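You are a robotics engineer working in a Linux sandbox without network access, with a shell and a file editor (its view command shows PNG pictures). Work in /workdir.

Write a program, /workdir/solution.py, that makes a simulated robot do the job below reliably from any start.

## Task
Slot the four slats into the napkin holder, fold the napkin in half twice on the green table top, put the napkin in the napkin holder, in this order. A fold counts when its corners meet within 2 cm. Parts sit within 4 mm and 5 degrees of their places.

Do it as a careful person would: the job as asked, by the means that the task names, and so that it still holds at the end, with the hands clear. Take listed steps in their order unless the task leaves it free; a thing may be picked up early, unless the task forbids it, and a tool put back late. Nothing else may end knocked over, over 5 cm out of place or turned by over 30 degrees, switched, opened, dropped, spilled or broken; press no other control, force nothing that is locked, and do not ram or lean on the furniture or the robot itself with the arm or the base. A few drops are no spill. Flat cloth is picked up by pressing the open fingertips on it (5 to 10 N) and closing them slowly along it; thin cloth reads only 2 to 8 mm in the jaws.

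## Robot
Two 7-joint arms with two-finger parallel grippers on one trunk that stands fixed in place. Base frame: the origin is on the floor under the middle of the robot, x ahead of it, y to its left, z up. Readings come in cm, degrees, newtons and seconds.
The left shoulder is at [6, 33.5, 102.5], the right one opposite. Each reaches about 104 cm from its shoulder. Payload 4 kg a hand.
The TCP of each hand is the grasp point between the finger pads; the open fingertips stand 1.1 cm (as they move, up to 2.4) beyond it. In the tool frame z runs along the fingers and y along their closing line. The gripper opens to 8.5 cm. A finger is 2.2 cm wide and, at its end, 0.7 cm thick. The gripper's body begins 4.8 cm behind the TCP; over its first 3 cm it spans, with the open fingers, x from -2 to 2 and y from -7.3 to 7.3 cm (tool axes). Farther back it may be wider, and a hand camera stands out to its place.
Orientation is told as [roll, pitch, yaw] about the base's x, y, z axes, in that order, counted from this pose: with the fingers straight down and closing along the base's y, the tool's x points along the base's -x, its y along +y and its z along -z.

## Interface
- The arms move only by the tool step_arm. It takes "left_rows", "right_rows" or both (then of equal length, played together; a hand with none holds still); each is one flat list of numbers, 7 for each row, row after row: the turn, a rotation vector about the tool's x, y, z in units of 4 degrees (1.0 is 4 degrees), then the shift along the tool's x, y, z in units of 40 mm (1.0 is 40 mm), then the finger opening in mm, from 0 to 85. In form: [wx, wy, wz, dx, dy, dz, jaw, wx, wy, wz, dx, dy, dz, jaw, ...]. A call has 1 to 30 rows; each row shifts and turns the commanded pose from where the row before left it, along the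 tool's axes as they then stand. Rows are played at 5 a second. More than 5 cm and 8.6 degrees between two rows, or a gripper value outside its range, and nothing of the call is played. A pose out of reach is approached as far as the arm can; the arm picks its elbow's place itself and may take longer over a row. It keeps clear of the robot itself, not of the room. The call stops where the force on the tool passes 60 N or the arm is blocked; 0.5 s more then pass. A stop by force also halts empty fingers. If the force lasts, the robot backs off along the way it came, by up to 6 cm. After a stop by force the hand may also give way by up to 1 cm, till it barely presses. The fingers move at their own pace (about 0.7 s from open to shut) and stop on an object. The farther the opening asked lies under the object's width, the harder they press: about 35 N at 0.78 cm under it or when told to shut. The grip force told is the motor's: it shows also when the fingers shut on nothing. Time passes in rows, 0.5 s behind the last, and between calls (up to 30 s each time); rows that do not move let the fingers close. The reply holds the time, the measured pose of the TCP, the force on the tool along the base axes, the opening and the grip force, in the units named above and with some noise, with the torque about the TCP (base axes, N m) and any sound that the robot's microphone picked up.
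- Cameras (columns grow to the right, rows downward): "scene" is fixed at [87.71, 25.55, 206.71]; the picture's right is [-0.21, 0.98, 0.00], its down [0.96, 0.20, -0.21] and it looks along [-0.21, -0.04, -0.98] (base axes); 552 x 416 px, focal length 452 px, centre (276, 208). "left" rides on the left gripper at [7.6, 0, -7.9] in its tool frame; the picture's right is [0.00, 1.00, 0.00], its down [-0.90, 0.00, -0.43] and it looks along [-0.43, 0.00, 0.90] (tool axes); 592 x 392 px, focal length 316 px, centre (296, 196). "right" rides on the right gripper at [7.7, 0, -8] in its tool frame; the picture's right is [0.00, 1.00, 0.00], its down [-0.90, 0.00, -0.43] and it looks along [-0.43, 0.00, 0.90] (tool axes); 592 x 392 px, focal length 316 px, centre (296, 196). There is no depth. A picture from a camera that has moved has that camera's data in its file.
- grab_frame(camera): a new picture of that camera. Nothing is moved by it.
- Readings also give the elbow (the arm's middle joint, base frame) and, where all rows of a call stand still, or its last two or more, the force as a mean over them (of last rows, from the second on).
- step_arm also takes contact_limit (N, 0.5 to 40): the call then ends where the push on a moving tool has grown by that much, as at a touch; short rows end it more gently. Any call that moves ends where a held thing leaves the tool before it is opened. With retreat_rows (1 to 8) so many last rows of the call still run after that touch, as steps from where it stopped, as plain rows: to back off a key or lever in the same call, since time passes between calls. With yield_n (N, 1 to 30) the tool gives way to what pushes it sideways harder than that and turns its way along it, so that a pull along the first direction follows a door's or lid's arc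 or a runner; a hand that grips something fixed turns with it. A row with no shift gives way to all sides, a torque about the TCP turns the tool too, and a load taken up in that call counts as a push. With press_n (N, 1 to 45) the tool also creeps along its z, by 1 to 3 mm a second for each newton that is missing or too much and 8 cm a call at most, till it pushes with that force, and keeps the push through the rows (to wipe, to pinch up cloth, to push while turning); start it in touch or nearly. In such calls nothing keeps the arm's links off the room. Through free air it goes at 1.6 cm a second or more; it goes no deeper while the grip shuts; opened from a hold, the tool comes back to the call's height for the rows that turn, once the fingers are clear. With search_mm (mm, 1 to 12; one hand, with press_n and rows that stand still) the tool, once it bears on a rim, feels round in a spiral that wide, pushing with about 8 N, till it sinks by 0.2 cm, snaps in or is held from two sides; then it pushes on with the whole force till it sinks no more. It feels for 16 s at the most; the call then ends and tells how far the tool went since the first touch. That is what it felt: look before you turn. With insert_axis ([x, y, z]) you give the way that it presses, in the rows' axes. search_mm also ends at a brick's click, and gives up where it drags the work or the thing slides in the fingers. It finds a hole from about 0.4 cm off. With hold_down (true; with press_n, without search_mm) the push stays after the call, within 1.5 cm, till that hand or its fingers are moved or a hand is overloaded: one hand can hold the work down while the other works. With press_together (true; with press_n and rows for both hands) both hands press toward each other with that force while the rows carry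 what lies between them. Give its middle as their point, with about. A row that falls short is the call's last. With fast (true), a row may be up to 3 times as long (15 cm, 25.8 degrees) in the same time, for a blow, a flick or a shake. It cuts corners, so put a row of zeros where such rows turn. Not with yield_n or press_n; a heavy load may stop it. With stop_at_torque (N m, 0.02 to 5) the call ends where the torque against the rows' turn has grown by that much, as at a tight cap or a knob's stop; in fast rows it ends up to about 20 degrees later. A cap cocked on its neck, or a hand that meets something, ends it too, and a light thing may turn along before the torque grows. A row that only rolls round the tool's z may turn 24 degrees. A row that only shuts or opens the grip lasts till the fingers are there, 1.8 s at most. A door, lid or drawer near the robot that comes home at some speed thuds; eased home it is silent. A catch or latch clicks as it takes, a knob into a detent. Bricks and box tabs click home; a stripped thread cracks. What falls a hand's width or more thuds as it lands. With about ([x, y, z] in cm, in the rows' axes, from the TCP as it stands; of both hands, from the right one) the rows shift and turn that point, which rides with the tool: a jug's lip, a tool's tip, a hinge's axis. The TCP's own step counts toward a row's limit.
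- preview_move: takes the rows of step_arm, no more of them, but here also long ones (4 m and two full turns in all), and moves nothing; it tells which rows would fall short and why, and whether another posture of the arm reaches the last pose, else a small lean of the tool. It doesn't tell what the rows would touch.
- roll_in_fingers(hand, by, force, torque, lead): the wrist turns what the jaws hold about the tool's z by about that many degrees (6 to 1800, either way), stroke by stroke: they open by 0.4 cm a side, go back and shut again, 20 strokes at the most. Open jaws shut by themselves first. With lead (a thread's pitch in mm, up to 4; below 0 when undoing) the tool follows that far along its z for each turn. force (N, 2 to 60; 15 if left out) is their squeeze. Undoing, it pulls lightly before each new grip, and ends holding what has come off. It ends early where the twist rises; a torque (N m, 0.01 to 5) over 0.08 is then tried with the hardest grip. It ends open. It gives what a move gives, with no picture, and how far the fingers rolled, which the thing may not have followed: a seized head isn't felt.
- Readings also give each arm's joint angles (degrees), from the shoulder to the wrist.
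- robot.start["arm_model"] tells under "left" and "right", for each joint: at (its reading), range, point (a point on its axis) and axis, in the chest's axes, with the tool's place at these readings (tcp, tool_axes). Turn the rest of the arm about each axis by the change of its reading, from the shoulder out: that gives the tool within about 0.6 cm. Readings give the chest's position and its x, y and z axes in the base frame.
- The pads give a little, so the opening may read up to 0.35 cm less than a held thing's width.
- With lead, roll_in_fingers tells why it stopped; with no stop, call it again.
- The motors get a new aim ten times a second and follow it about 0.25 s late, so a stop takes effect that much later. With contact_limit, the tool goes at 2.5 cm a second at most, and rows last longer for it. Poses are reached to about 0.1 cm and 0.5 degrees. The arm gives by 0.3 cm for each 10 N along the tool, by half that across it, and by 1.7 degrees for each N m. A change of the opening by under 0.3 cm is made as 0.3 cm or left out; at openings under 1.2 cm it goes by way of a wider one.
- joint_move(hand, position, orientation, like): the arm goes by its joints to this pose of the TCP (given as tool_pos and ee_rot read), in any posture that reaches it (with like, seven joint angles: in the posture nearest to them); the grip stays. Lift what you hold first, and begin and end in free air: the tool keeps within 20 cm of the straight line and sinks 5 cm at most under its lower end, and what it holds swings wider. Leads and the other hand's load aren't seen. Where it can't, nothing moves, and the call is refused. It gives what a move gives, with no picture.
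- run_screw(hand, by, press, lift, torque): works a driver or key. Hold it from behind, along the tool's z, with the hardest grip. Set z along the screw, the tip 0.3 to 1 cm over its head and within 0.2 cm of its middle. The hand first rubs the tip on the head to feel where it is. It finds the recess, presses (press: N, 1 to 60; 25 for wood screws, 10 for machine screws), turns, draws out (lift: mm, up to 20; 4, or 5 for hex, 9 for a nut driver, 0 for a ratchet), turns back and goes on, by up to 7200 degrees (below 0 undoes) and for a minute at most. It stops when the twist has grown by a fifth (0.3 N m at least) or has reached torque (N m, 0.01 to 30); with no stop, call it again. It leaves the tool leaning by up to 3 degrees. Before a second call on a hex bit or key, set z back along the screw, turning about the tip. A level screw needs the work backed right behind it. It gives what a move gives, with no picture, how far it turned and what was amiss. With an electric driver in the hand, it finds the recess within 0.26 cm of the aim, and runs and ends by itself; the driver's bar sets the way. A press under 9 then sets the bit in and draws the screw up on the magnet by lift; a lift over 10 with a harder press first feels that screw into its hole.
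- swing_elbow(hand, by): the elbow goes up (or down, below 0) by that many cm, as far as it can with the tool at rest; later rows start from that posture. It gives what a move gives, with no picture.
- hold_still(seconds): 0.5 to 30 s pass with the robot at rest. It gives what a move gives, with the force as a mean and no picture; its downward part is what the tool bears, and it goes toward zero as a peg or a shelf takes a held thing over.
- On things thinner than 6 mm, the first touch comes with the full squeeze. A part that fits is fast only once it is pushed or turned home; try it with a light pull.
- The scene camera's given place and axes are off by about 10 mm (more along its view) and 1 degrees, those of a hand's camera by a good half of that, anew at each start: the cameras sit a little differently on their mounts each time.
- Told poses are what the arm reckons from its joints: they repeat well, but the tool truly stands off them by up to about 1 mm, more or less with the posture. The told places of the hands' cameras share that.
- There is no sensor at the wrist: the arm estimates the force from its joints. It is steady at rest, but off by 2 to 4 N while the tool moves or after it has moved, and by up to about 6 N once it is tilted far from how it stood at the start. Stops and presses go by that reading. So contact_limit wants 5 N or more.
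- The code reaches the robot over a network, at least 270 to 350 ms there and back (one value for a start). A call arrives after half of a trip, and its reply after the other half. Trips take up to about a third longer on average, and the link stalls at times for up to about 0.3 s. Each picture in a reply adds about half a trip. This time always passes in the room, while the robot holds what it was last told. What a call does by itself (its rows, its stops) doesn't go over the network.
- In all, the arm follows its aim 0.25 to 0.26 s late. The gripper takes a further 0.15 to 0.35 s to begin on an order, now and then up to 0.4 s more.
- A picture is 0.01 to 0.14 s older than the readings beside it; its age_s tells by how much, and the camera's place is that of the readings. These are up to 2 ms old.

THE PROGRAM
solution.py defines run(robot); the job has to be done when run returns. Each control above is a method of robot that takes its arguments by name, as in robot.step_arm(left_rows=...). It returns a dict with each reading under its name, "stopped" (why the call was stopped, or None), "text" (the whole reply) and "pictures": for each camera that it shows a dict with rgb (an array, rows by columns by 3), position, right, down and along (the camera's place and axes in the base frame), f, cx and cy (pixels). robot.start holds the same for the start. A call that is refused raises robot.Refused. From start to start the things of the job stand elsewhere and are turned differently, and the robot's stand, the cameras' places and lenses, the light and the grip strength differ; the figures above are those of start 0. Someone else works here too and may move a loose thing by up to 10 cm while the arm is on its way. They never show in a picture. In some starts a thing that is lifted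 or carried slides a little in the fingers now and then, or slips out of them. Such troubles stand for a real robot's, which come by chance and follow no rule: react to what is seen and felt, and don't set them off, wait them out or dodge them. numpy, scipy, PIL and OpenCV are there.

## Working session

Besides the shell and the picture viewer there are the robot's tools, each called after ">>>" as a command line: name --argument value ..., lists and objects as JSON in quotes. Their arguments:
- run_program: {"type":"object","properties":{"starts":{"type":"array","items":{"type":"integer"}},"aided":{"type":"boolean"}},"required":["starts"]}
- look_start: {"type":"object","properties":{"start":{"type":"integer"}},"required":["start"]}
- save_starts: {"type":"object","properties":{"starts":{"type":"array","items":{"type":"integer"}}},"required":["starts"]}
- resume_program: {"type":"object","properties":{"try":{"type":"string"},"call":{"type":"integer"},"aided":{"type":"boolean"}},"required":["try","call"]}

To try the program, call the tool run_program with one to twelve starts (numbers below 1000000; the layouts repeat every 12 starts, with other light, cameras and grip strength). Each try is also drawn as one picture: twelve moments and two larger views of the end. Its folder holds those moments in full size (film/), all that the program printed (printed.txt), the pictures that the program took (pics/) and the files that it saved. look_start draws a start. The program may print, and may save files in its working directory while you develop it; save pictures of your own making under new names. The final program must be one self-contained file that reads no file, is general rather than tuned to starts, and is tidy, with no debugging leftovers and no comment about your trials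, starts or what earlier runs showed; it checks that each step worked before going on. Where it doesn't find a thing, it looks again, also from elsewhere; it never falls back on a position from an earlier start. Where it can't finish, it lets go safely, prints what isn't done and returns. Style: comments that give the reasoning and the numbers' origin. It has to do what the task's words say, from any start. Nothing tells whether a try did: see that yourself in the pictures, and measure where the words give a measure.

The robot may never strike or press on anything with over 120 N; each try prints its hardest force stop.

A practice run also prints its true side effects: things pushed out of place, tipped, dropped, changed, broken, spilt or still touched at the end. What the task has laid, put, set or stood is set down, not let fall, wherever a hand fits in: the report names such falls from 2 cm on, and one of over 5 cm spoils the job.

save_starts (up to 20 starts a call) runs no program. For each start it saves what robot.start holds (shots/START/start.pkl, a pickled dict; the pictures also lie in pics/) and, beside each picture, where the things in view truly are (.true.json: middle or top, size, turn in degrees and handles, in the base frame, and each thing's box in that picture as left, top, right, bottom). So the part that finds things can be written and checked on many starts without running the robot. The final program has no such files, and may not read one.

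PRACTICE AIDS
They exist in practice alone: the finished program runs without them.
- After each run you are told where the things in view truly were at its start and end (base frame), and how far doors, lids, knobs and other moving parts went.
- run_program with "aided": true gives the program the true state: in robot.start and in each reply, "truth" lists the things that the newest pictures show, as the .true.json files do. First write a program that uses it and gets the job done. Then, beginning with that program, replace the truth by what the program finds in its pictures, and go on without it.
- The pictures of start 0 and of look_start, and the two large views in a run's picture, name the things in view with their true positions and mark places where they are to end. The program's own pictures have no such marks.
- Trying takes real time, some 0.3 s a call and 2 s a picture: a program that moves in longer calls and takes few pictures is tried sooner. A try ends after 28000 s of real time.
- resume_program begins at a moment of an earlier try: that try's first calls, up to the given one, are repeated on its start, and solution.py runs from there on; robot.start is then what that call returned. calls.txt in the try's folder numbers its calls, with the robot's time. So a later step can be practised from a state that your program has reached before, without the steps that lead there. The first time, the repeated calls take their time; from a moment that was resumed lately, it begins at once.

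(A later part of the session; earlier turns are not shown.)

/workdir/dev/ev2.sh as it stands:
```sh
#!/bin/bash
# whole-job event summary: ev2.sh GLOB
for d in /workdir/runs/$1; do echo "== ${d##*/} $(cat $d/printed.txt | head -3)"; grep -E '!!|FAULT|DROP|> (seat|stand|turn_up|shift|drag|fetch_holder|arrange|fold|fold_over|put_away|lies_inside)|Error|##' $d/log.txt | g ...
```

>>> run_program --starts '[108,109,110,135,160,113,114,115,164,117,118,119]' --aided true

```text
start 108: the program ran to its end; ended at 876 s after 372 calls; force stops 0; side effects: none; picture: runs/053_start108/film.png
truly, at the start (base frame, cm): napkin holder middle [66.6, -10.3, 76.1], turned -163.0 degrees; side slat middle [60.0, 56.8, 76.6], turned -126.0 degrees; side slat middle [62.8, 54.8, 76.6], turned -126.0 degrees; side slat middle [65.5, 52.7, 76.6], turned -126.0 degrees; side slat middle [68.3, 50.7, 76.6], turned -126.0 degrees; napkin middle [67.0, 25.1, 74.0], its own corners [[50.9, 42.4, 74.1], [50.0, 10.2, 74.1], [82.2, 8.5, 74.1], [83.2, 40.8, 74.1]], 100% lying open; green table top top [79.8, 25.0, 74.0], turned -90.0 degrees; napkin holder top [66.6, -10.3, 75.0], turned -163.0 degrees; slotted block middle [64.2, 53.8, 74.9], turned -126.0 degrees
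truly, at the end (base frame, cm): napkin holder middle [64.7, -16.2, 76.1], turned -162.0 degrees; side slat middle [68.0, -26.1, 77.0], turned -162.0 degrees; side slat middle [61.5, -6.3, 77.0], turned -162.0 degrees; side slat middle [74.6, -12.9, 77.0], turned 108.0 degrees; side slat middle [54.8, -19.5, 77.0], turned 108.0 degrees; napkin middle [63.9, -16.8, 75.4], its own corners [[58.6, -26.9, 75.6], [59.3, -26.4, 75.5], [59.4, -26.0, 75.5], [59.0, -26.1, 75.1]], 27% lying open; green table top top [79.8, 25.0, 74.0], turned -90.0 degrees; napkin holder top [64.7, -16.2, 75.0], turned -162.0 degrees; blue cased muffin middle [48.3, -61.5, 77.1], turned -129.0 degrees; red cased muffin middle [48.3, -69.5, 77.1], turned 106.0 degrees; green cased muffin middle [56.3, -61.5, 77.1], turned 12.0 degrees; blue cased muffin middle [56.3, -69.5, 77.1], turned -113.0 degrees; green cased muffin middle [64.3, -61.5, 77.1], turned -160.0 degrees; slotted block middle [64.1, 53.8, 74.9], turned -126.0 degrees; muffin board middle [60.3, -69.5, 74.4], turned -90.0 degrees; blue cased muffin middle [72.3, -61.5, 77.1], turned -176.0 degrees

start 109: the program ran to its end; ended at 924 s after 393 calls; force stops 0; side effects: none; picture: runs/053_start109/film.png
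truly, at the start (base frame, cm): napkin holder middle [68.3, -7.5, 76.1], turned 18.0 degrees; side slat middle [57.0, 60.3, 76.6], turned -104.0 degrees; side slat middle [60.3, 59.5, 76.6], turned -104.0 degrees; side slat middle [63.7, 58.7, 76.6], turned -104.0 degrees; side slat middle [67.0, 57.9, 76.6], turned -104.0 degrees; napkin middle [74.6, 28.7, 74.0], its own corners [[58.4, 45.8, 74.1], [57.7, 13.6, 74.1], [90.0, 12.2, 74.1], [90.7, 44.6, 74.1]], 100% lying open; green table top top [79.8, 30.0, 74.0], turned -90.0 degrees; napkin holder top [68.3, -7.5, 75.0], turned 18.0 degrees; slotted block middle [62.0, 59.1, 74.9], turned -104.0 degrees
truly, at the end (base frame, cm): napkin holder middle [68.1, -7.4, 76.1], turned 18.0 degrees; side slat middle [78.0, -4.2, 77.0], turned 108.0 degrees; side slat middle [64.9, 2.5, 77.0], turned 18.0 degrees; side slat middle [58.2, -10.6, 77.0], turned 108.0 degrees; side slat middle [71.2, -17.4, 77.0], turned -162.0 degrees; napkin middle [66.9, -8.1, 75.4], its own corners [[61.2, -16.8, 76.0], [61.4, -16.4, 76.8], [61.8, -17.2, 77.3], [63.6, -14.4, 75.1]], 27% lying open; green table top top [79.8, 30.0, 74.0], turned -90.0 degrees; napkin holder top [68.1, -7.4, 75.0], turned 18.0 degrees; blue cased muffin middle [48.3, -56.5, 77.1], turned -129.0 degrees; red cased muffin middle [48.3, -64.5, 77.1], turned 106.0 degrees; green cased muffin middle [56.3, -56.5, 77.1], turned 12.0 degrees; blue cased muffin middle [56.3, -64.5, 77.1], turned -113.0 degrees; green cased muffin middle [64.3, -56.5, 77.1], turned -160.0 degrees; muffin board middle [60.3, -64.5, 74.4], turned -90.0 degrees; slotted block middle [61.9, 59.1, 74.9], turned -104.0 degrees; red cased muffin middle [64.3, -64.5, 77.1], turned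 90.0 degrees

start 110: the program ran to its end; ended at 832 s after 354 calls; force stops 0; side effects: none; picture: runs/053_start110/film.png
truly, at the start (base frame, cm): napkin holder middle [67.8, -7.4, 76.1], turned 89.0 degrees; side slat middle [63.6, 58.1, 76.6], turned -122.0 degrees; side slat middle [66.5, 56.3, 76.6], turned -122.0 degrees; side slat middle [69.4, 54.5, 76.6], turned -122.0 degrees; side slat middle [72.3, 52.7, 76.6], turned -122.0 degrees; napkin middle [76.3, 25.7, 74.0], its own corners [[60.6, 43.4, 74.1], [58.9, 11.1, 74.1], [91.1, 8.8, 74.1], [92.9, 41.1, 74.1]], 100% lying open; green table top top [79.8, 25.0, 74.0], turned -90.0 degrees; napkin holder top [67.8, -7.4, 75.0], turned 89.0 degrees; slotted block middle [68.0, 55.4, 74.9], turned -122.0 degrees
truly, at the end (base frame, cm): napkin holder middle [67.8, -7.5, 76.1], turned 88.0 degrees; side slat middle [68.1, 2.9, 77.0], turned 178.0 degrees; side slat middle [57.5, -7.3, 77.0], turned 88.0 degrees; side slat middle [67.5, -17.9, 77.0], turned 178.0 degrees; side slat middle [78.3, -7.8, 77.0], turned -92.0 degrees; napkin middle [67.5, -7.7, 75.4], its own corners [[59.2, -14.5, 75.1], [59.6, -15.0, 75.2], [59.7, -15.4, 75.2], [59.3, -13.7, 75.1]], 28% lying open; green table top top [79.8, 25.0, 74.0], turned -90.0 degrees; napkin holder top [67.8, -7.5, 75.0], turned 88.0 degrees; blue cased muffin middle [48.3, -61.5, 77.1], turned -129.0 degrees; red cased muffin middle [48.3, -69.5, 77.1], turned 106.0 degrees; green cased muffin middle [56.3, -61.5, 77.1], turned 12.0 degrees; blue cased muffin middle [56.3, -69.5, 77.1], turned -113.0 degrees; green cased muffin middle [64.3, -61.5, 77.1], turned -160.0 degrees; muffin board middle [60.3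, -69.5, 74.4], turned -90.0 degrees; red cased muffin middle [64.3, -69.5, 77.1], turned 90.0 degrees; slotted block middle [68.0, 55.4, 74.9], turned -122.0 degrees

start 135: the program ran to its end; ended at 1028 s after 443 calls; force stops 0; side effects: none; picture: runs/053_start135/film.png
truly, at the start (base frame, cm): napkin holder middle [73.1, -8.2, 76.1], turned 153.0 degrees; side slat middle [64.3, 61.3, 76.6], turned -123.0 degrees; side slat middle [67.1, 59.5, 76.6], turned -123.0 degrees; side slat middle [70.0, 57.6, 76.6], turned -123.0 degrees; side slat middle [72.9, 55.8, 76.6], turned -123.0 degrees; napkin middle [70.3, 25.0, 74.0], its own corners [[53.8, 41.9, 74.1], [53.6, 9.5, 74.1], [85.9, 8.7, 74.1], [86.1, 41.0, 74.1]], 100% lying open; green table top top [79.8, 25.0, 74.0], turned -90.0 degrees; napkin holder top [73.1, -8.2, 75.0], turned 153.0 degrees; slotted block middle [68.6, 58.6, 74.9], turned -123.0 degrees
truly, at the end (base frame, cm): napkin holder middle [73.1, -8.2, 76.1], turned 152.0 degrees; side slat middle [63.9, -3.4, 77.0], turned 62.0 degrees; side slat middle [68.3, -17.5, 77.0], turned 152.0 degrees; side slat middle [78.0, 0.9, 77.0], turned 152.0 degrees; side slat middle [82.3, -13.1, 77.0], turned -118.0 degrees; napkin middle [72.6, -8.1, 75.4], its own corners [[62.2, -9.7, 75.1], [61.9, -10.8, 75.1], [61.8, -11.0, 75.2], [62.7, -9.5, 75.1]], 28% lying open; green table top top [79.8, 25.0, 74.0], turned -90.0 degrees; napkin holder top [73.1, -8.2, 75.0], turned 152.0 degrees; blue cased muffin middle [48.3, -61.5, 77.1], turned -129.0 degrees; red cased muffin middle [48.3, -69.5, 77.1], turned 106.0 degrees; green cased muffin middle [56.3, -61.5, 77.1], turned 12.0 degrees; blue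 cased muffin middle [56.3, -69.5, 77.1], turned -113.0 degrees; green cased muffin middle [64.3, -61.5, 77.1], turned -160.0 degrees; muffin board middle [60.3, -69.5, 74.4], turned -90.0 degrees; red cased muffin middle [64.3, -69.5, 77.1], turned 90.0 degrees; slotted block middle [68.6, 58.5, 74.9], turned -123.0 degrees

start 160: the program ran to its end; ended at 701 s after 294 calls; force stops 0; side effects: none; picture: runs/053_start160/film.png
truly, at the start (base frame, cm): napkin holder middle [71.3, -12.9, 76.1], turned -146.0 degrees; side slat middle [58.3, 53.5, 76.6], turned -100.0 degrees; side slat middle [61.7, 52.9, 76.6], turned -100.0 degrees; side slat middle [65.0, 52.3, 76.6], turned -100.0 degrees; side slat middle [68.3, 51.7, 76.6], turned -100.0 degrees; napkin middle [74.4, 24.8, 74.0], its own corners [[56.8, 40.5, 74.1], [58.9, 8.2, 74.1], [91.1, 9.6, 74.1], [89.1, 41.9, 74.1]], 100% lying open; green table top top [79.8, 25.0, 74.0], turned -90.0 degrees; napkin holder top [71.3, -12.9, 75.0], turned -146.0 degrees; slotted block middle [63.3, 52.6, 74.9], turned -100.0 degrees
truly, at the end (base frame, cm): napkin holder middle [70.9, -13.1, 76.1], turned -146.0 degrees; side slat middle [79.6, -7.2, 77.0], turned -56.0 degrees; side slat middle [65.0, -4.6, 77.0], turned 34.0 degrees; side slat middle [62.4, -19.0, 77.0], turned -56.0 degrees; side slat middle [76.9, -21.6, 77.0], turned -145.0 degrees; napkin middle [70.8, -13.0, 75.4], its own corners [[69.0, -24.0, 75.1], [69.2, -23.5, 75.3], [69.2, -23.4, 75.4], [68.7, -23.4, 75.1]], 27% lying open; green table top top [79.8, 25.0, 74.0], turned -90.0 degrees; napkin holder top [70.9, -13.1, 75.0], turned -146.0 degrees; blue cased muffin middle [48.3, -61.5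, 77.1], turned -129.0 degrees; slotted block middle [63.2, 52.6, 74.9], turned -101.0 degrees; muffin board middle [60.3, -69.5, 74.4], turned -90.0 degrees

start 113: the program ran to its end; ended at 656 s after 271 calls; force stops 0; side effects: none; picture: runs/053_start113/film.png
truly, at the start (base frame, cm): napkin holder middle [64.1, -9.2, 76.1], turned 2.0 degrees; side slat middle [57.2, 52.8, 76.6], turned -73.0 degrees; side slat middle [60.4, 53.8, 76.6], turned -73.0 degrees; side slat middle [63.7, 54.8, 76.6], turned -73.0 degrees; side slat middle [66.9, 55.8, 76.6], turned -73.0 degrees; napkin middle [70.3, 24.9, 74.0], its own corners [[53.8, 41.9, 74.1], [53.6, 9.5, 74.1], [85.9, 8.6, 74.1], [86.2, 41.0, 74.1]], 100% lying open; green table top top [79.8, 25.0, 74.0], turned -90.0 degrees; napkin holder top [64.1, -9.2, 75.0], turned 2.0 degrees; slotted block middle [62.1, 54.3, 74.9], turned -73.0 degrees
truly, at the end (base frame, cm): napkin holder middle [64.1, -9.0, 76.1], turned 3.0 degrees; side slat middle [63.7, 1.4, 77.0], turned -177.0 degrees; side slat middle [53.7, -9.5, 77.0], turned 93.0 degrees; side slat middle [64.5, -19.4, 77.0], turned -177.0 degrees; side slat middle [74.5, -8.6, 77.0], turned 93.0 degrees; napkin middle [63.0, -9.3, 75.3], its own corners [[55.5, -17.6, 75.1], [55.6, -17.3, 75.3], [56.0, -17.1, 75.4], [55.3, -16.1, 75.1]], 26% lying open; green table top top [79.8, 25.0, 74.0], turned -90.0 degrees; napkin holder top [64.1, -9.0, 75.0], turned 3.0 degrees; blue cased muffin middle [48.3, -61.5, 77.1], turned -129.0 degrees; red cased muffin middle [48.3, -69.5, 77.1], turned 106.0 degrees; green cased muffin middle [56.3, -61.5, 77.1], turned 12.0 degrees; blue cased muffin middle [56.3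, -69.5, 77.1], turned -113.0 degrees; slotted block middle [62.0, 54.3, 74.9], turned -73.0 degrees; green cased muffin middle [64.3, -61.5, 77.1], turned -160.0 degrees; muffin board middle [60.3, -69.5, 74.4], turned -90.0 degrees; red cased muffin middle [64.3, -69.5, 77.1], turned 90.0 degrees

start 114: the program ran to its end; ended at 852 s after 368 calls; force stops 0; side effects: none; picture: runs/053_start114/film.png
truly, at the start (base frame, cm): napkin holder middle [70.8, -8.5, 76.1], turned 118.0 degrees; side slat middle [59.0, 52.9, 76.6], turned -70.0 degrees; side slat middle [62.2, 54.0, 76.6], turned -70.0 degrees; side slat middle [65.4, 55.1, 76.6], turned -70.0 degrees; side slat middle [68.6, 56.3, 76.6], turned -70.0 degrees; napkin middle [70.3, 25.0, 74.0], its own corners [[53.8, 41.9, 74.1], [53.6, 9.5, 74.1], [85.9, 8.7, 74.1], [86.1, 41.0, 74.1]], 100% lying open; green table top top [79.8, 25.0, 74.0], turned -90.0 degrees; napkin holder top [70.8, -8.5, 75.0], turned 118.0 degrees; slotted block middle [63.8, 54.6, 74.9], turned -70.0 degrees
truly, at the end (base frame, cm):

start 115: the program ran to its end; ended at 763 s after 329 calls; force stops 0; side effects: none; picture: runs/053_start115/film.png
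truly, at the start (base frame, cm): napkin holder middle [74.6, -11.8, 76.1], turned 75.0 degrees; side slat middle [63.4, 54.5, 76.6], turned -97.0 degrees; side slat middle [66.8, 54.1, 76.6], turned -97.0 degrees; side slat middle [70.2, 53.7, 76.6], turned -97.0 degrees; side slat middle [73.6, 53.3, 76.6], turned -97.0 degrees; napkin middle [67.2, 26.1, 74.0], its own corners [[51.0, 43.2, 74.1], [50.3, 11.0, 74.1], [82.6, 9.6, 74.1], [83.3, 42.0, 74.1]], 100% lying open; green table top top [79.8, 25.0, 74.0], turned -90.0 degrees; napkin holder top [74.6, -11.8, 75.0], turned 75.0 degrees; slotted block middle [68.5, 53.9, 74.9], turned -97.0 degrees
truly, at the end (base frame, cm): napkin holder middle [74.5, -11.9, 76.1], turned 74.0 degrees; side slat middle [77.3, -1.9, 77.0], turned -16.0 degrees; side slat middle [64.5, -9.1, 77.0], turned 74.0 degrees; side slat middle [71.7, -22.0, 77.0], turned 164.0 degrees; side slat middle [84.5, -14.8, 77.0], turned -105.0 degrees; napkin middle [73.7, -12.2, 75.4], its own corners [[64.0, -16.5, 75.1], [64.8, -17.5, 75.7], [64.6, -17.4, 75.8], [64.3, -17.0, 75.1]], 27% lying open; green table top top [79.8, 25.0, 74.0], turned -90.0 degrees; napkin holder top [74.5, -11.9, 75.0], turned 74.0 degrees; blue cased muffin middle [48.3, -61.5, 77.1], turned -129.0 degrees; green cased muffin middle [56.3, -61.5, 77.1], turned 12.0 degrees; green cased muffin middle [64.3, -61.5, 77.1], turned -160.0 degrees; muffin board middle [60.3, -69.5, 74.4], turned -90.0 degrees; slotted block middle [68.5, 53.9, 74.9], turned -97.0 degrees; blue cased muffin middle [72.3, -61.5, 77.1], turned -176.0 degrees

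start 164: the program ran to its end; ended at 614 s after 267 calls; force stops 0; side effects: none; picture: runs/053_start164/film.png
truly, at the start (base frame, cm): napkin holder middle [66.6, -6.0, 76.1], turned -89.0 degrees; side slat middle [64.2, 56.7, 76.6], turned -113.0 degrees; side slat middle [67.4, 55.3, 76.6], turned -113.0 degrees; side slat middle [70.5, 54.0, 76.6], turned -113.0 degrees; side slat middle [73.6, 52.7, 76.6], turned -113.0 degrees; napkin middle [74.4, 24.8, 74.0], its own corners [[57.2, 40.8, 74.1], [58.5, 8.6, 74.1], [90.8, 9.3, 74.1], [89.4, 41.5, 74.1]], 100% lying open; green table top top [79.8, 25.0, 74.0], turned -90.0 degrees; napkin holder top [66.6, -6.0, 75.0], turned -89.0 degrees; slotted block middle [68.9, 54.7, 74.9], turned -113.0 degrees
truly, at the end (base frame, cm): napkin holder middle [66.8, -5.9, 76.1], turned -89.0 degrees; side slat middle [66.6, 4.4, 77.0], turned -179.0 degrees; side slat middle [56.4, -6.2, 77.0], turned 91.0 degrees; side slat middle [67.0, -16.4, 77.0], turned -179.0 degrees; side slat middle [77.2, -5.7, 77.0], turned 91.0 degrees; napkin middle [66.1, -6.3, 75.5], its own corners [[58.1, -14.1, 75.5], [58.6, -13.7, 75.5], [58.8, -13.8, 75.6], [58.4, -13.3, 75.2]], 26% lying open; green table top top [79.8, 25.0, 74.0], turned -90.0 degrees; napkin holder top [66.8, -5.9, 75.0], turned -89.0 degrees; blue cased muffin middle [48.3, -61.5, 77.1], turned -129.0 degrees; red cased muffin middle [48.3, -69.5, 77.1], turned 106.0 degrees; green cased muffin middle [56.3, -61.5, 77.1], turned 12.0 degrees; blue cased muffin middle [56.3, -69.5, 77.1], turned -113.0 degrees; green cased muffin middle [64.3, -61.5, 77.1], turned -160.0 degrees; muffin board middle [60.3, -69.5,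 74.4], turned -90.0 degrees; red cased muffin middle [64.3, -69.5, 77.1], turned 90.0 degrees; slotted block middle [68.9, 54.7, 74.9], turned -113.0 degrees

start 117: the program ran to its end; ended at 680 s after 299 calls; force stops 0; side effects: none; picture: runs/053_start117/film.png
truly, at the start (base frame, cm): napkin holder middle [72.5, -11.8, 76.1], turned -162.0 degrees; side slat middle [57.8, 57.2, 76.6], turned -74.0 degrees; side slat middle [61.1, 58.1, 76.6], turned -74.0 degrees; side slat middle [64.4, 59.1, 76.6], turned -74.0 degrees; side slat middle [67.6, 60.0, 76.6], turned -74.0 degrees; napkin middle [70.3, 25.0, 74.0], its own corners [[53.8, 41.9, 74.1], [53.6, 9.5, 74.1], [85.9, 8.7, 74.1], [86.1, 41.0, 74.1]], 100% lying open; green table top top [79.8, 25.0, 74.0], turned -90.0 degrees; napkin holder top [72.5, -11.8, 75.0], turned -162.0 degrees; slotted block middle [62.7, 58.6, 74.9], turned -74.0 degrees
truly, at the end (base frame, cm): napkin holder middle [72.2, -11.7, 76.1], turned -162.0 degrees; side slat middle [69.1, -1.9, 77.0], turned -162.0 degrees; side slat middle [62.3, -14.9, 77.0], turned 108.0 degrees; side slat middle [82.1, -8.6, 77.0], turned 108.0 degrees; side slat middle [75.4, -21.7, 77.0], turned -162.0 degrees; napkin middle [71.4, -12.3, 75.4], its own corners [[66.3, -21.7, 75.1], [65.9, -21.7, 75.2], [66.4, -22.0, 75.3], [66.2, -21.1, 75.1]], 27% lying open; green table top top [79.8, 25.0, 74.0], turned -90.0 degrees; napkin holder top [72.2, -11.7, 75.0], turned -162.0 degrees; blue cased muffin middle [48.3, -61.5, 77.1], turned -129.0 degrees; red cased muffin middle [48.3, -69.5, 77.1], turned 106.0 degrees; green cased muffin middle [56.3, -61.5, 77.1], turned 12.0 degrees; blue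 cased muffin middle [56.3, -69.5, 77.1], turned -113.0 degrees; slotted block middle [62.7, 58.6, 74.9], turned -74.0 degrees; green cased muffin middle [64.3, -61.5, 77.1], turned -160.0 degrees; muffin board middle [60.3, -69.5, 74.4], turned -90.0 degrees; red cased muffin middle [64.3, -69.5, 77.1], turned 90.0 degrees

start 118: the program ran to its end; ended at 727 s after 300 calls; force stops 0; side effects: none; picture: runs/053_start118/film.png
truly, at the start (base frame, cm): napkin holder middle [71.2, -7.2, 76.1], turned 72.0 degrees; side slat middle [60.5, 61.6, 76.6], turned -117.0 degrees; side slat middle [63.5, 60.0, 76.6], turned -117.0 degrees; side slat middle [66.6, 58.4, 76.6], turned -117.0 degrees; side slat middle [69.6, 56.9, 76.6], turned -117.0 degrees; napkin middle [73.5, 23.0, 74.0], its own corners [[57.3, 40.1, 74.1], [56.6, 7.9, 74.1], [88.9, 6.5, 74.1], [89.6, 38.9, 74.1]], 100% lying open; green table top top [79.8, 25.0, 74.0], turned -90.0 degrees; napkin holder top [71.2, -7.2, 75.0], turned 72.0 degrees; slotted block middle [65.1, 59.2, 74.9], turned -117.0 degrees
truly, at the end (base frame, cm): napkin holder middle [71.1, -7.5, 76.1], turned 71.0 degrees; side slat middle [61.3, -4.1, 77.0], turned 71.0 degrees; side slat middle [67.7, -17.4, 77.0], turned 161.0 degrees; side slat middle [74.5, 2.3, 77.0], turned 161.0 degrees; side slat middle [80.9, -10.9, 77.0], turned -109.0 degrees; napkin middle [70.3, -7.9, 75.4], its own corners [[60.3, -12.2, 75.1], [59.7, -11.5, 75.5], [60.5, -11.8, 75.6], [60.8, -11.1, 75.1]], 28% lying open; green table top top [79.8, 25.0, 74.0], turned -90.0 degrees; napkin holder top [71.1, -7.5, 75.0], turned 71.0 degrees; blue cased muffin middle [48.3, -61.5, 77.1], turned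 -129.0 degrees; green cased muffin middle [56.3, -61.5, 77.1], turned 12.0 degrees; green cased muffin middle [64.3, -61.5, 77.1], turned -160.0 degrees; muffin board middle [60.3, -69.5, 74.4], turned -90.0 degrees; slotted block middle [65.0, 59.2, 74.9], turned -117.0 degrees; blue cased muffin middle [72.3, -61.5, 77.1], turned -176.0 degrees

start 119: the program ran to its end; ended at 306 s after 131 calls; force stops 0; side effects: none; picture: runs/053_start119/film.png
truly, at the start (base frame, cm): napkin holder middle [69.6, -6.3, 76.1], turned -95.0 degrees; side slat middle [59.1, 57.8, 76.6], turned -88.0 degrees; side slat middle [62.4, 58.0, 76.6], turned -88.0 degrees; side slat middle [65.8, 58.1, 76.6], turned -88.0 degrees; side slat middle [69.2, 58.2, 76.6], turned -88.0 degrees; napkin middle [70.3, 25.0, 74.0], its own corners [[53.8, 41.9, 74.1], [53.6, 9.5, 74.1], [85.9, 8.7, 74.1], [86.1, 41.0, 74.1]], 100% lying open; green table top top [79.8, 25.0, 74.0], turned -90.0 degrees; napkin holder top [69.6, -6.3, 75.0], turned -95.0 degrees; slotted block middle [64.1, 58.0, 74.9], turned -88.0 degrees
truly, at the end (base frame, cm): napkin holder middle [69.6, -6.3, 76.1], turned -95.0 degrees; side slat middle [59.1, 57.8, 76.6], turned -88.0 degrees; side slat middle [62.4, 58.0, 76.6], turned -88.0 degrees; side slat middle [65.8, 58.1, 76.6], turned -88.0 degrees; side slat middle [69.2, 58.2, 76.6], turned -88.0 degrees; napkin middle [70.3, 25.0, 74.0], its own corners [[53.8, 41.9, 74.1], [53.6, 9.5, 74.1], [85.9, 8.7, 74.1], [86.1, 41.0, 74.1]], 100% lying open; green table top top [79.8, 25.0, 74.0], turned -90.0 degrees; napkin holder top [69.6, -6.3, 75.0], turned -95.0 degrees; blue cased muffin middle [48.3, -61.5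, 77.1], turned -129.0 degrees; red cased muffin middle [48.3, -69.5, 77.1], turned 106.0 degrees; green cased muffin middle [56.3, -61.5, 77.1], turned 12.0 degrees; blue cased muffin middle [56.3, -69.5, 77.1], turned -113.0 degrees; green cased muffin middle [64.3, -61.5, 77.1], turned -160.0 degrees; slotted block middle [64.1, 58.0, 74.9], turned -88.0 degrees; muffin board middle [60.3, -69.5, 74.4], turned -90.0 degrees; red cased muffin middle [64.3, -69.5, 77.1], turned 90.0 degrees
Not done (the pictures of the holder do not agree): 4 of the 4 slats, 2 of the 2 folds, and putting the napkin in the holder.
```

```bash
cd /workdir; dev/ev2.sh '053_*' | cut -c1-520; grep " pic " runs/053_start108/log.txt | awk '{print $1,$4,$5}' | uniq -f2 | head -20 | tr '\n' ';'; python dev/cs.py '053_start109'; python dev/cs.py '053_start114'; tail -5 runs/053_start114/log.txt | cut -c1-250
```

```text
== 053_start108 
53 seat;58 !slat does not go in @handle;60 stand;91 seat;122 seat;125 !slat has slid in the fingers @handle;126 stand;165 seat;206 seat;250 seat;267 fold;295 arrange;305 fold_over;331 arrange;342 put_away;367 lies_inside;

== 053_start109 
53 seat;56 !slat has slid in the fingers @handle;57 stand;87 [r4 the held thing left th];88 !slat slipped out @take;112 seat;145 seat;176 [r5 the held thing left th];177 !slat slipped out @take;200 seat;206 !slat does not go in @handle;208 stand;238 seat;269 seat;287 fold;315 arrange;326 fold_over;352 arrange;363 put_away;388 lies_inside;

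== 053_start110 
51 seat;80 seat;110 seat;140 stand;164 !slat is no longer where it was @take;184 !slat is no longer where it was @take;208 [r5 the held thing left th];209 !slat slipped out @take;232 seat;250 fold;278 arrange;289 fold_over;315 arrange;326 put_away;349 lies_inside;

== 053_start113 
52 seat;83 seat;115 seat;146 seat;165 fold;193 arrange;204 fold_over;230 arrange;241 put_away;266 lies_inside;

== 053_start114 
52 [r5 the held thing left th];53 !slat slipped out @take;76 seat;77 [r30 the held thing left th];79 !slat slipped out @carry;95 turn_up;113 seat;144 seat;168 turn_up;176 [r25 the held thing left th];177 !slat slipped out @carry;194 turn_up;214 seat;245 seat;262 fold;290 arrange;301 fold_over;327 arrange;338 put_away;363 lies_inside;

== 053_start115 
54 seat;83 seat;113 seat;118 !slat does not go in @handle;120 stand;148 seat;177 stand;206 seat;223 fold;251 arrange;262 fold_over;288 arrange;299 put_away;324 lies_inside;

== 053_start117 
53 seat;82 seat;112 seat;143 stand;173 seat;193 fold;221 arrange;232 fold_over;258 arrange;269 put_away;294 lies_inside;

== 053_start118 
52 seat;84 seat;115 seat;147 stand;177 seat;194 fold;222 arrange;233 fold_over;259 arrange;270 put_away;295 lies_inside;

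== 053_start119 Not done (the pictures of the holder do not agree): 4 of the 4 slats, 2 of the 2 folds, and putting the napkin in the holder.
131 !! GiveUp the pictures of the holder do not agree [run:1784, _cal4:1922, _cal2:1910, calibrate:859];

== 053_start135 
52 seat;56 !slat has slid in the fingers @handle;57 stand;87 seat;117 [r4 the held thing left th];118 !slat slipped out @take;140 seat;170 seat;201 [r5 the held thing left th];202 !slat slipped out @take;226 stand;227 [r11 the held thing left th];228 !slat slipped out @carry;251 stand;280 [r5 the held thing left th];281 !slat slipped out @take;297 turn_up;316 seat;337 fold;365 arrange;376 fold_over;402 arrange;413 put_away;438 lies_inside;

== 053_start160 
53 seat;83 seat;114 seat;144 stand;173 seat;191 fold;219 arrange;229 fold_over;255 arrange;266 put_away;289 lies_inside;

== 053_start164 
52 seat;81 seat;111 seat;140 seat;161 fold;189 arrange;200 fold_over;226 arrange;237 put_away;262 lies_inside;

3 scene na[66.6,-10.3,76.1]-163.0/0;60 scene na[66.6,-10.2,76.1]-163.0/0;70 right na[64.9,-16.2,76.1]-162.0/0;103 right na[64.9,-16.2,76.1]-161.0/0;218 right na[64.8,-16.2,76.1]-162.0/0;261 right na[64.7,-16.2,76.1]-162.0/0;263 scene N[[50.9,42.4,74.1],[50.0,10.1,74.1],[81.8,8.6,74.1],[83.2,40.8,74.1]];276 left N[[47.6,40.5,72.5],[47.9,8.2,73.4],[79.9,8.3,74.1],[79.3,40.6,74.1]];286 left N[[61.8,36.4,81.0],[61.9,5.4,81.2],[57.2,5.0,74.1],[58.4,37.3,74.1]];288 right N[[61.8,36.4,81.0],[61.9,5.4,81.1],[57.2,5.0,74.1],[58.4,37.3,74.1]];294 left N[[57.7,37.7,75.0],[56.2,6.9,74.1],[57.3,5.1,74.1],[58.2,37.4,74.1]];304 left N[[85.7,29.8,74.8],[55.4,28.2,74.1],[53.8,27.1,74.1],[85.4,29.4,74.1]];314 left N[[81.0,28.0,74.8],[50.0,28.5,74.1],[48.3,27.5,74.0],[80.6,27.6,74.1]];322 left N[[67.7,27.8,74.8],[60.1,28.2,81.6],[59.8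,27.4,82.8],[67.3,27.4,74.1]];330 left N[[68.1,27.6,74.2],[67.2,27.6,74.7],[67.5,27.0,74.9],[67.4,27.2,74.1]];341 left N[[55.1,18.4,74.2],[56.0,18.4,74.6],[55.7,19.0,74.8],[55.8,18.8,74.1]];356 left N[[47.5,17.7,73.9],[48.4,17.6,74.5],[48.1,18.2,74.7],[48.2,18.1,73.9]];365 left N[[74.8,-21.5,96.7],[74.9,-21.3,96.2],[74.7,-20.9,96.5],[74.7,-21.0,96.1]];371 right N[[58.6,-26.9,75.6],[59.3,-26.4,75.5],[59.4,-26.0,75.5],[59.0,-26.1,75.1]];== 053_start109
  30 70.9 variant 1 None
  56 141.6 !! Mishap the slat has slid in the fingers [run:989, next_slat:1034, handle:1134, seat:1239]
  87 ## stopped in row 4 (left hand): the held thing left the tool; the commanded pose is now the measured one
  88 212.5 !! Mishap the slat slipped out [next_slat:1034, handle:1134, take:1197, check_held:1202]
  176 ## stopped in row 5 (left hand): the held thing left the tool; the commanded pose is now the measured one
  177 423.2 !! Mishap the slat slipped out [next_slat:1034, handle:1134, take:1197, check_held:1202]
  206 488.9 !! Mishap the slat does not go in [run:989, next_slat:1034, handle:1134, seat:1258]
   296 fold  top 74.3 s[33.7,33.3] t-1.3 f0.93
    306 left seen-exp [ 2.3 -1.9] true-seen [[3.0, -0.8]]
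    308 right seen-exp [ 1.4 -0.6] true-seen [[1.5, 0.0]]
   335 fold_over [3.2,1.3] [0.4,-1.4] top 75.8 s[33.3,18.6] t1.4 f0.89
    343 left seen-exp [-2.2 -0.9] true-seen [[1.1, 0.2], [-1.8, -1.7]]
    345 right seen-exp [0.7 0.9] true-seen []
   367 put_away max 4.2 [[-3.6,-1.3,0.1],[-3.4,-1.5,0.4],[-3.4,-2.3,0.9],[0.0,0.0,0.0]] top 76.1 
== 053_start114
  30 73.1 variant 6 None
  52 ## stopped in row 5 (left hand): the held thing left the tool; the commanded pose is now the measured one
  53 132.3 !! Mishap the slat slipped out [next_slat:1034, handle:1134, take:1197, check_held:1202]
  77 ## stopped in row 30 (left hand): the held thing left the tool; the commanded pose is now the measured one
  79 194.1 !! Mishap the slat slipped out [handle:1134, seat:1227, carry:1217, check_held:1202]
  176 ## heard: thud ## stopped in row 25 (left hand): the held thing left the tool; the commanded pose is now the measured one
  177 409.2 !! Mishap the slat slipped out [handle:1143, turn_up:1315, carry:1217, check_held:1202]
   271 fold  top 74.2 s[33.4,32.9] t-1.8 f0.93
    281 left seen-exp [-0.4  0.2] true-seen [[0.1, -0.2]]
    283 right seen-exp [-0.5 -0.6] true-seen [[0.1, 0.1]]
   310 fold_over [-0.4,0.6] [-0.1,-0.7] top 75.9 s[33.3,16.7] t2.5 f0.92
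    318 left seen-exp [-1.3  2.7] true-seen [[-0.2, 0.1], [0.2, -0.6]]
    320 right seen-exp [0.  2.8] true-seen []
   342 put_away max 2.5 [[0.0,0.0,0.0],[-2.1,1.2,0.4],[-1.0,0.8,1.8],[-0.4,0.9,0.0]] top 77.0 
 367  845.6     fit H[70.5, -8.7, 75.16] y28.22 s[0.84] d [0.0, 0.0, 0.0]
 367  845.6   < inspect_holder view cpu0.2
 367  845.6 < lies_inside True cpu0.2
 368  851.5 mv 22 r[38.91,-55.45,99.5][-50,0,0] F[-0.9,-0.3,0.7] w8.53 j[0,66,-16]
 368  851.5 end
```

```bash
cd /workdir; cat dev/build.sh; ls src; wc -l src/*; ls
```

```text
#!/bin/bash
# build.sh [dev extra files...] : no args = final
cd /workdir; cat src/[a-y]_*.py > solution.py
for f in "$@"; do cat dev/$f.py >> solution.py; done
python -c "
import sys; sys.path.insert(0,'dev'); import mock; mock.names('solution.py'); compile(open('solution.py').read(),'s','exec')"; wc -l solution.py
a_head.py
b_vision.py
c_bench.py
d_slats.py
e_napkin.py
y_run.py
  204 src/a_head.py
  514 src/b_vision.py
  178 src/c_bench.py
  492 src/d_slats.py
  388 src/e_napkin.py
   19 src/y_run.py
 1795 total
dev
m_hand.png
m_scene.png
pics
runs
shots
solution.py
src
start0
z.png
z2.png
```

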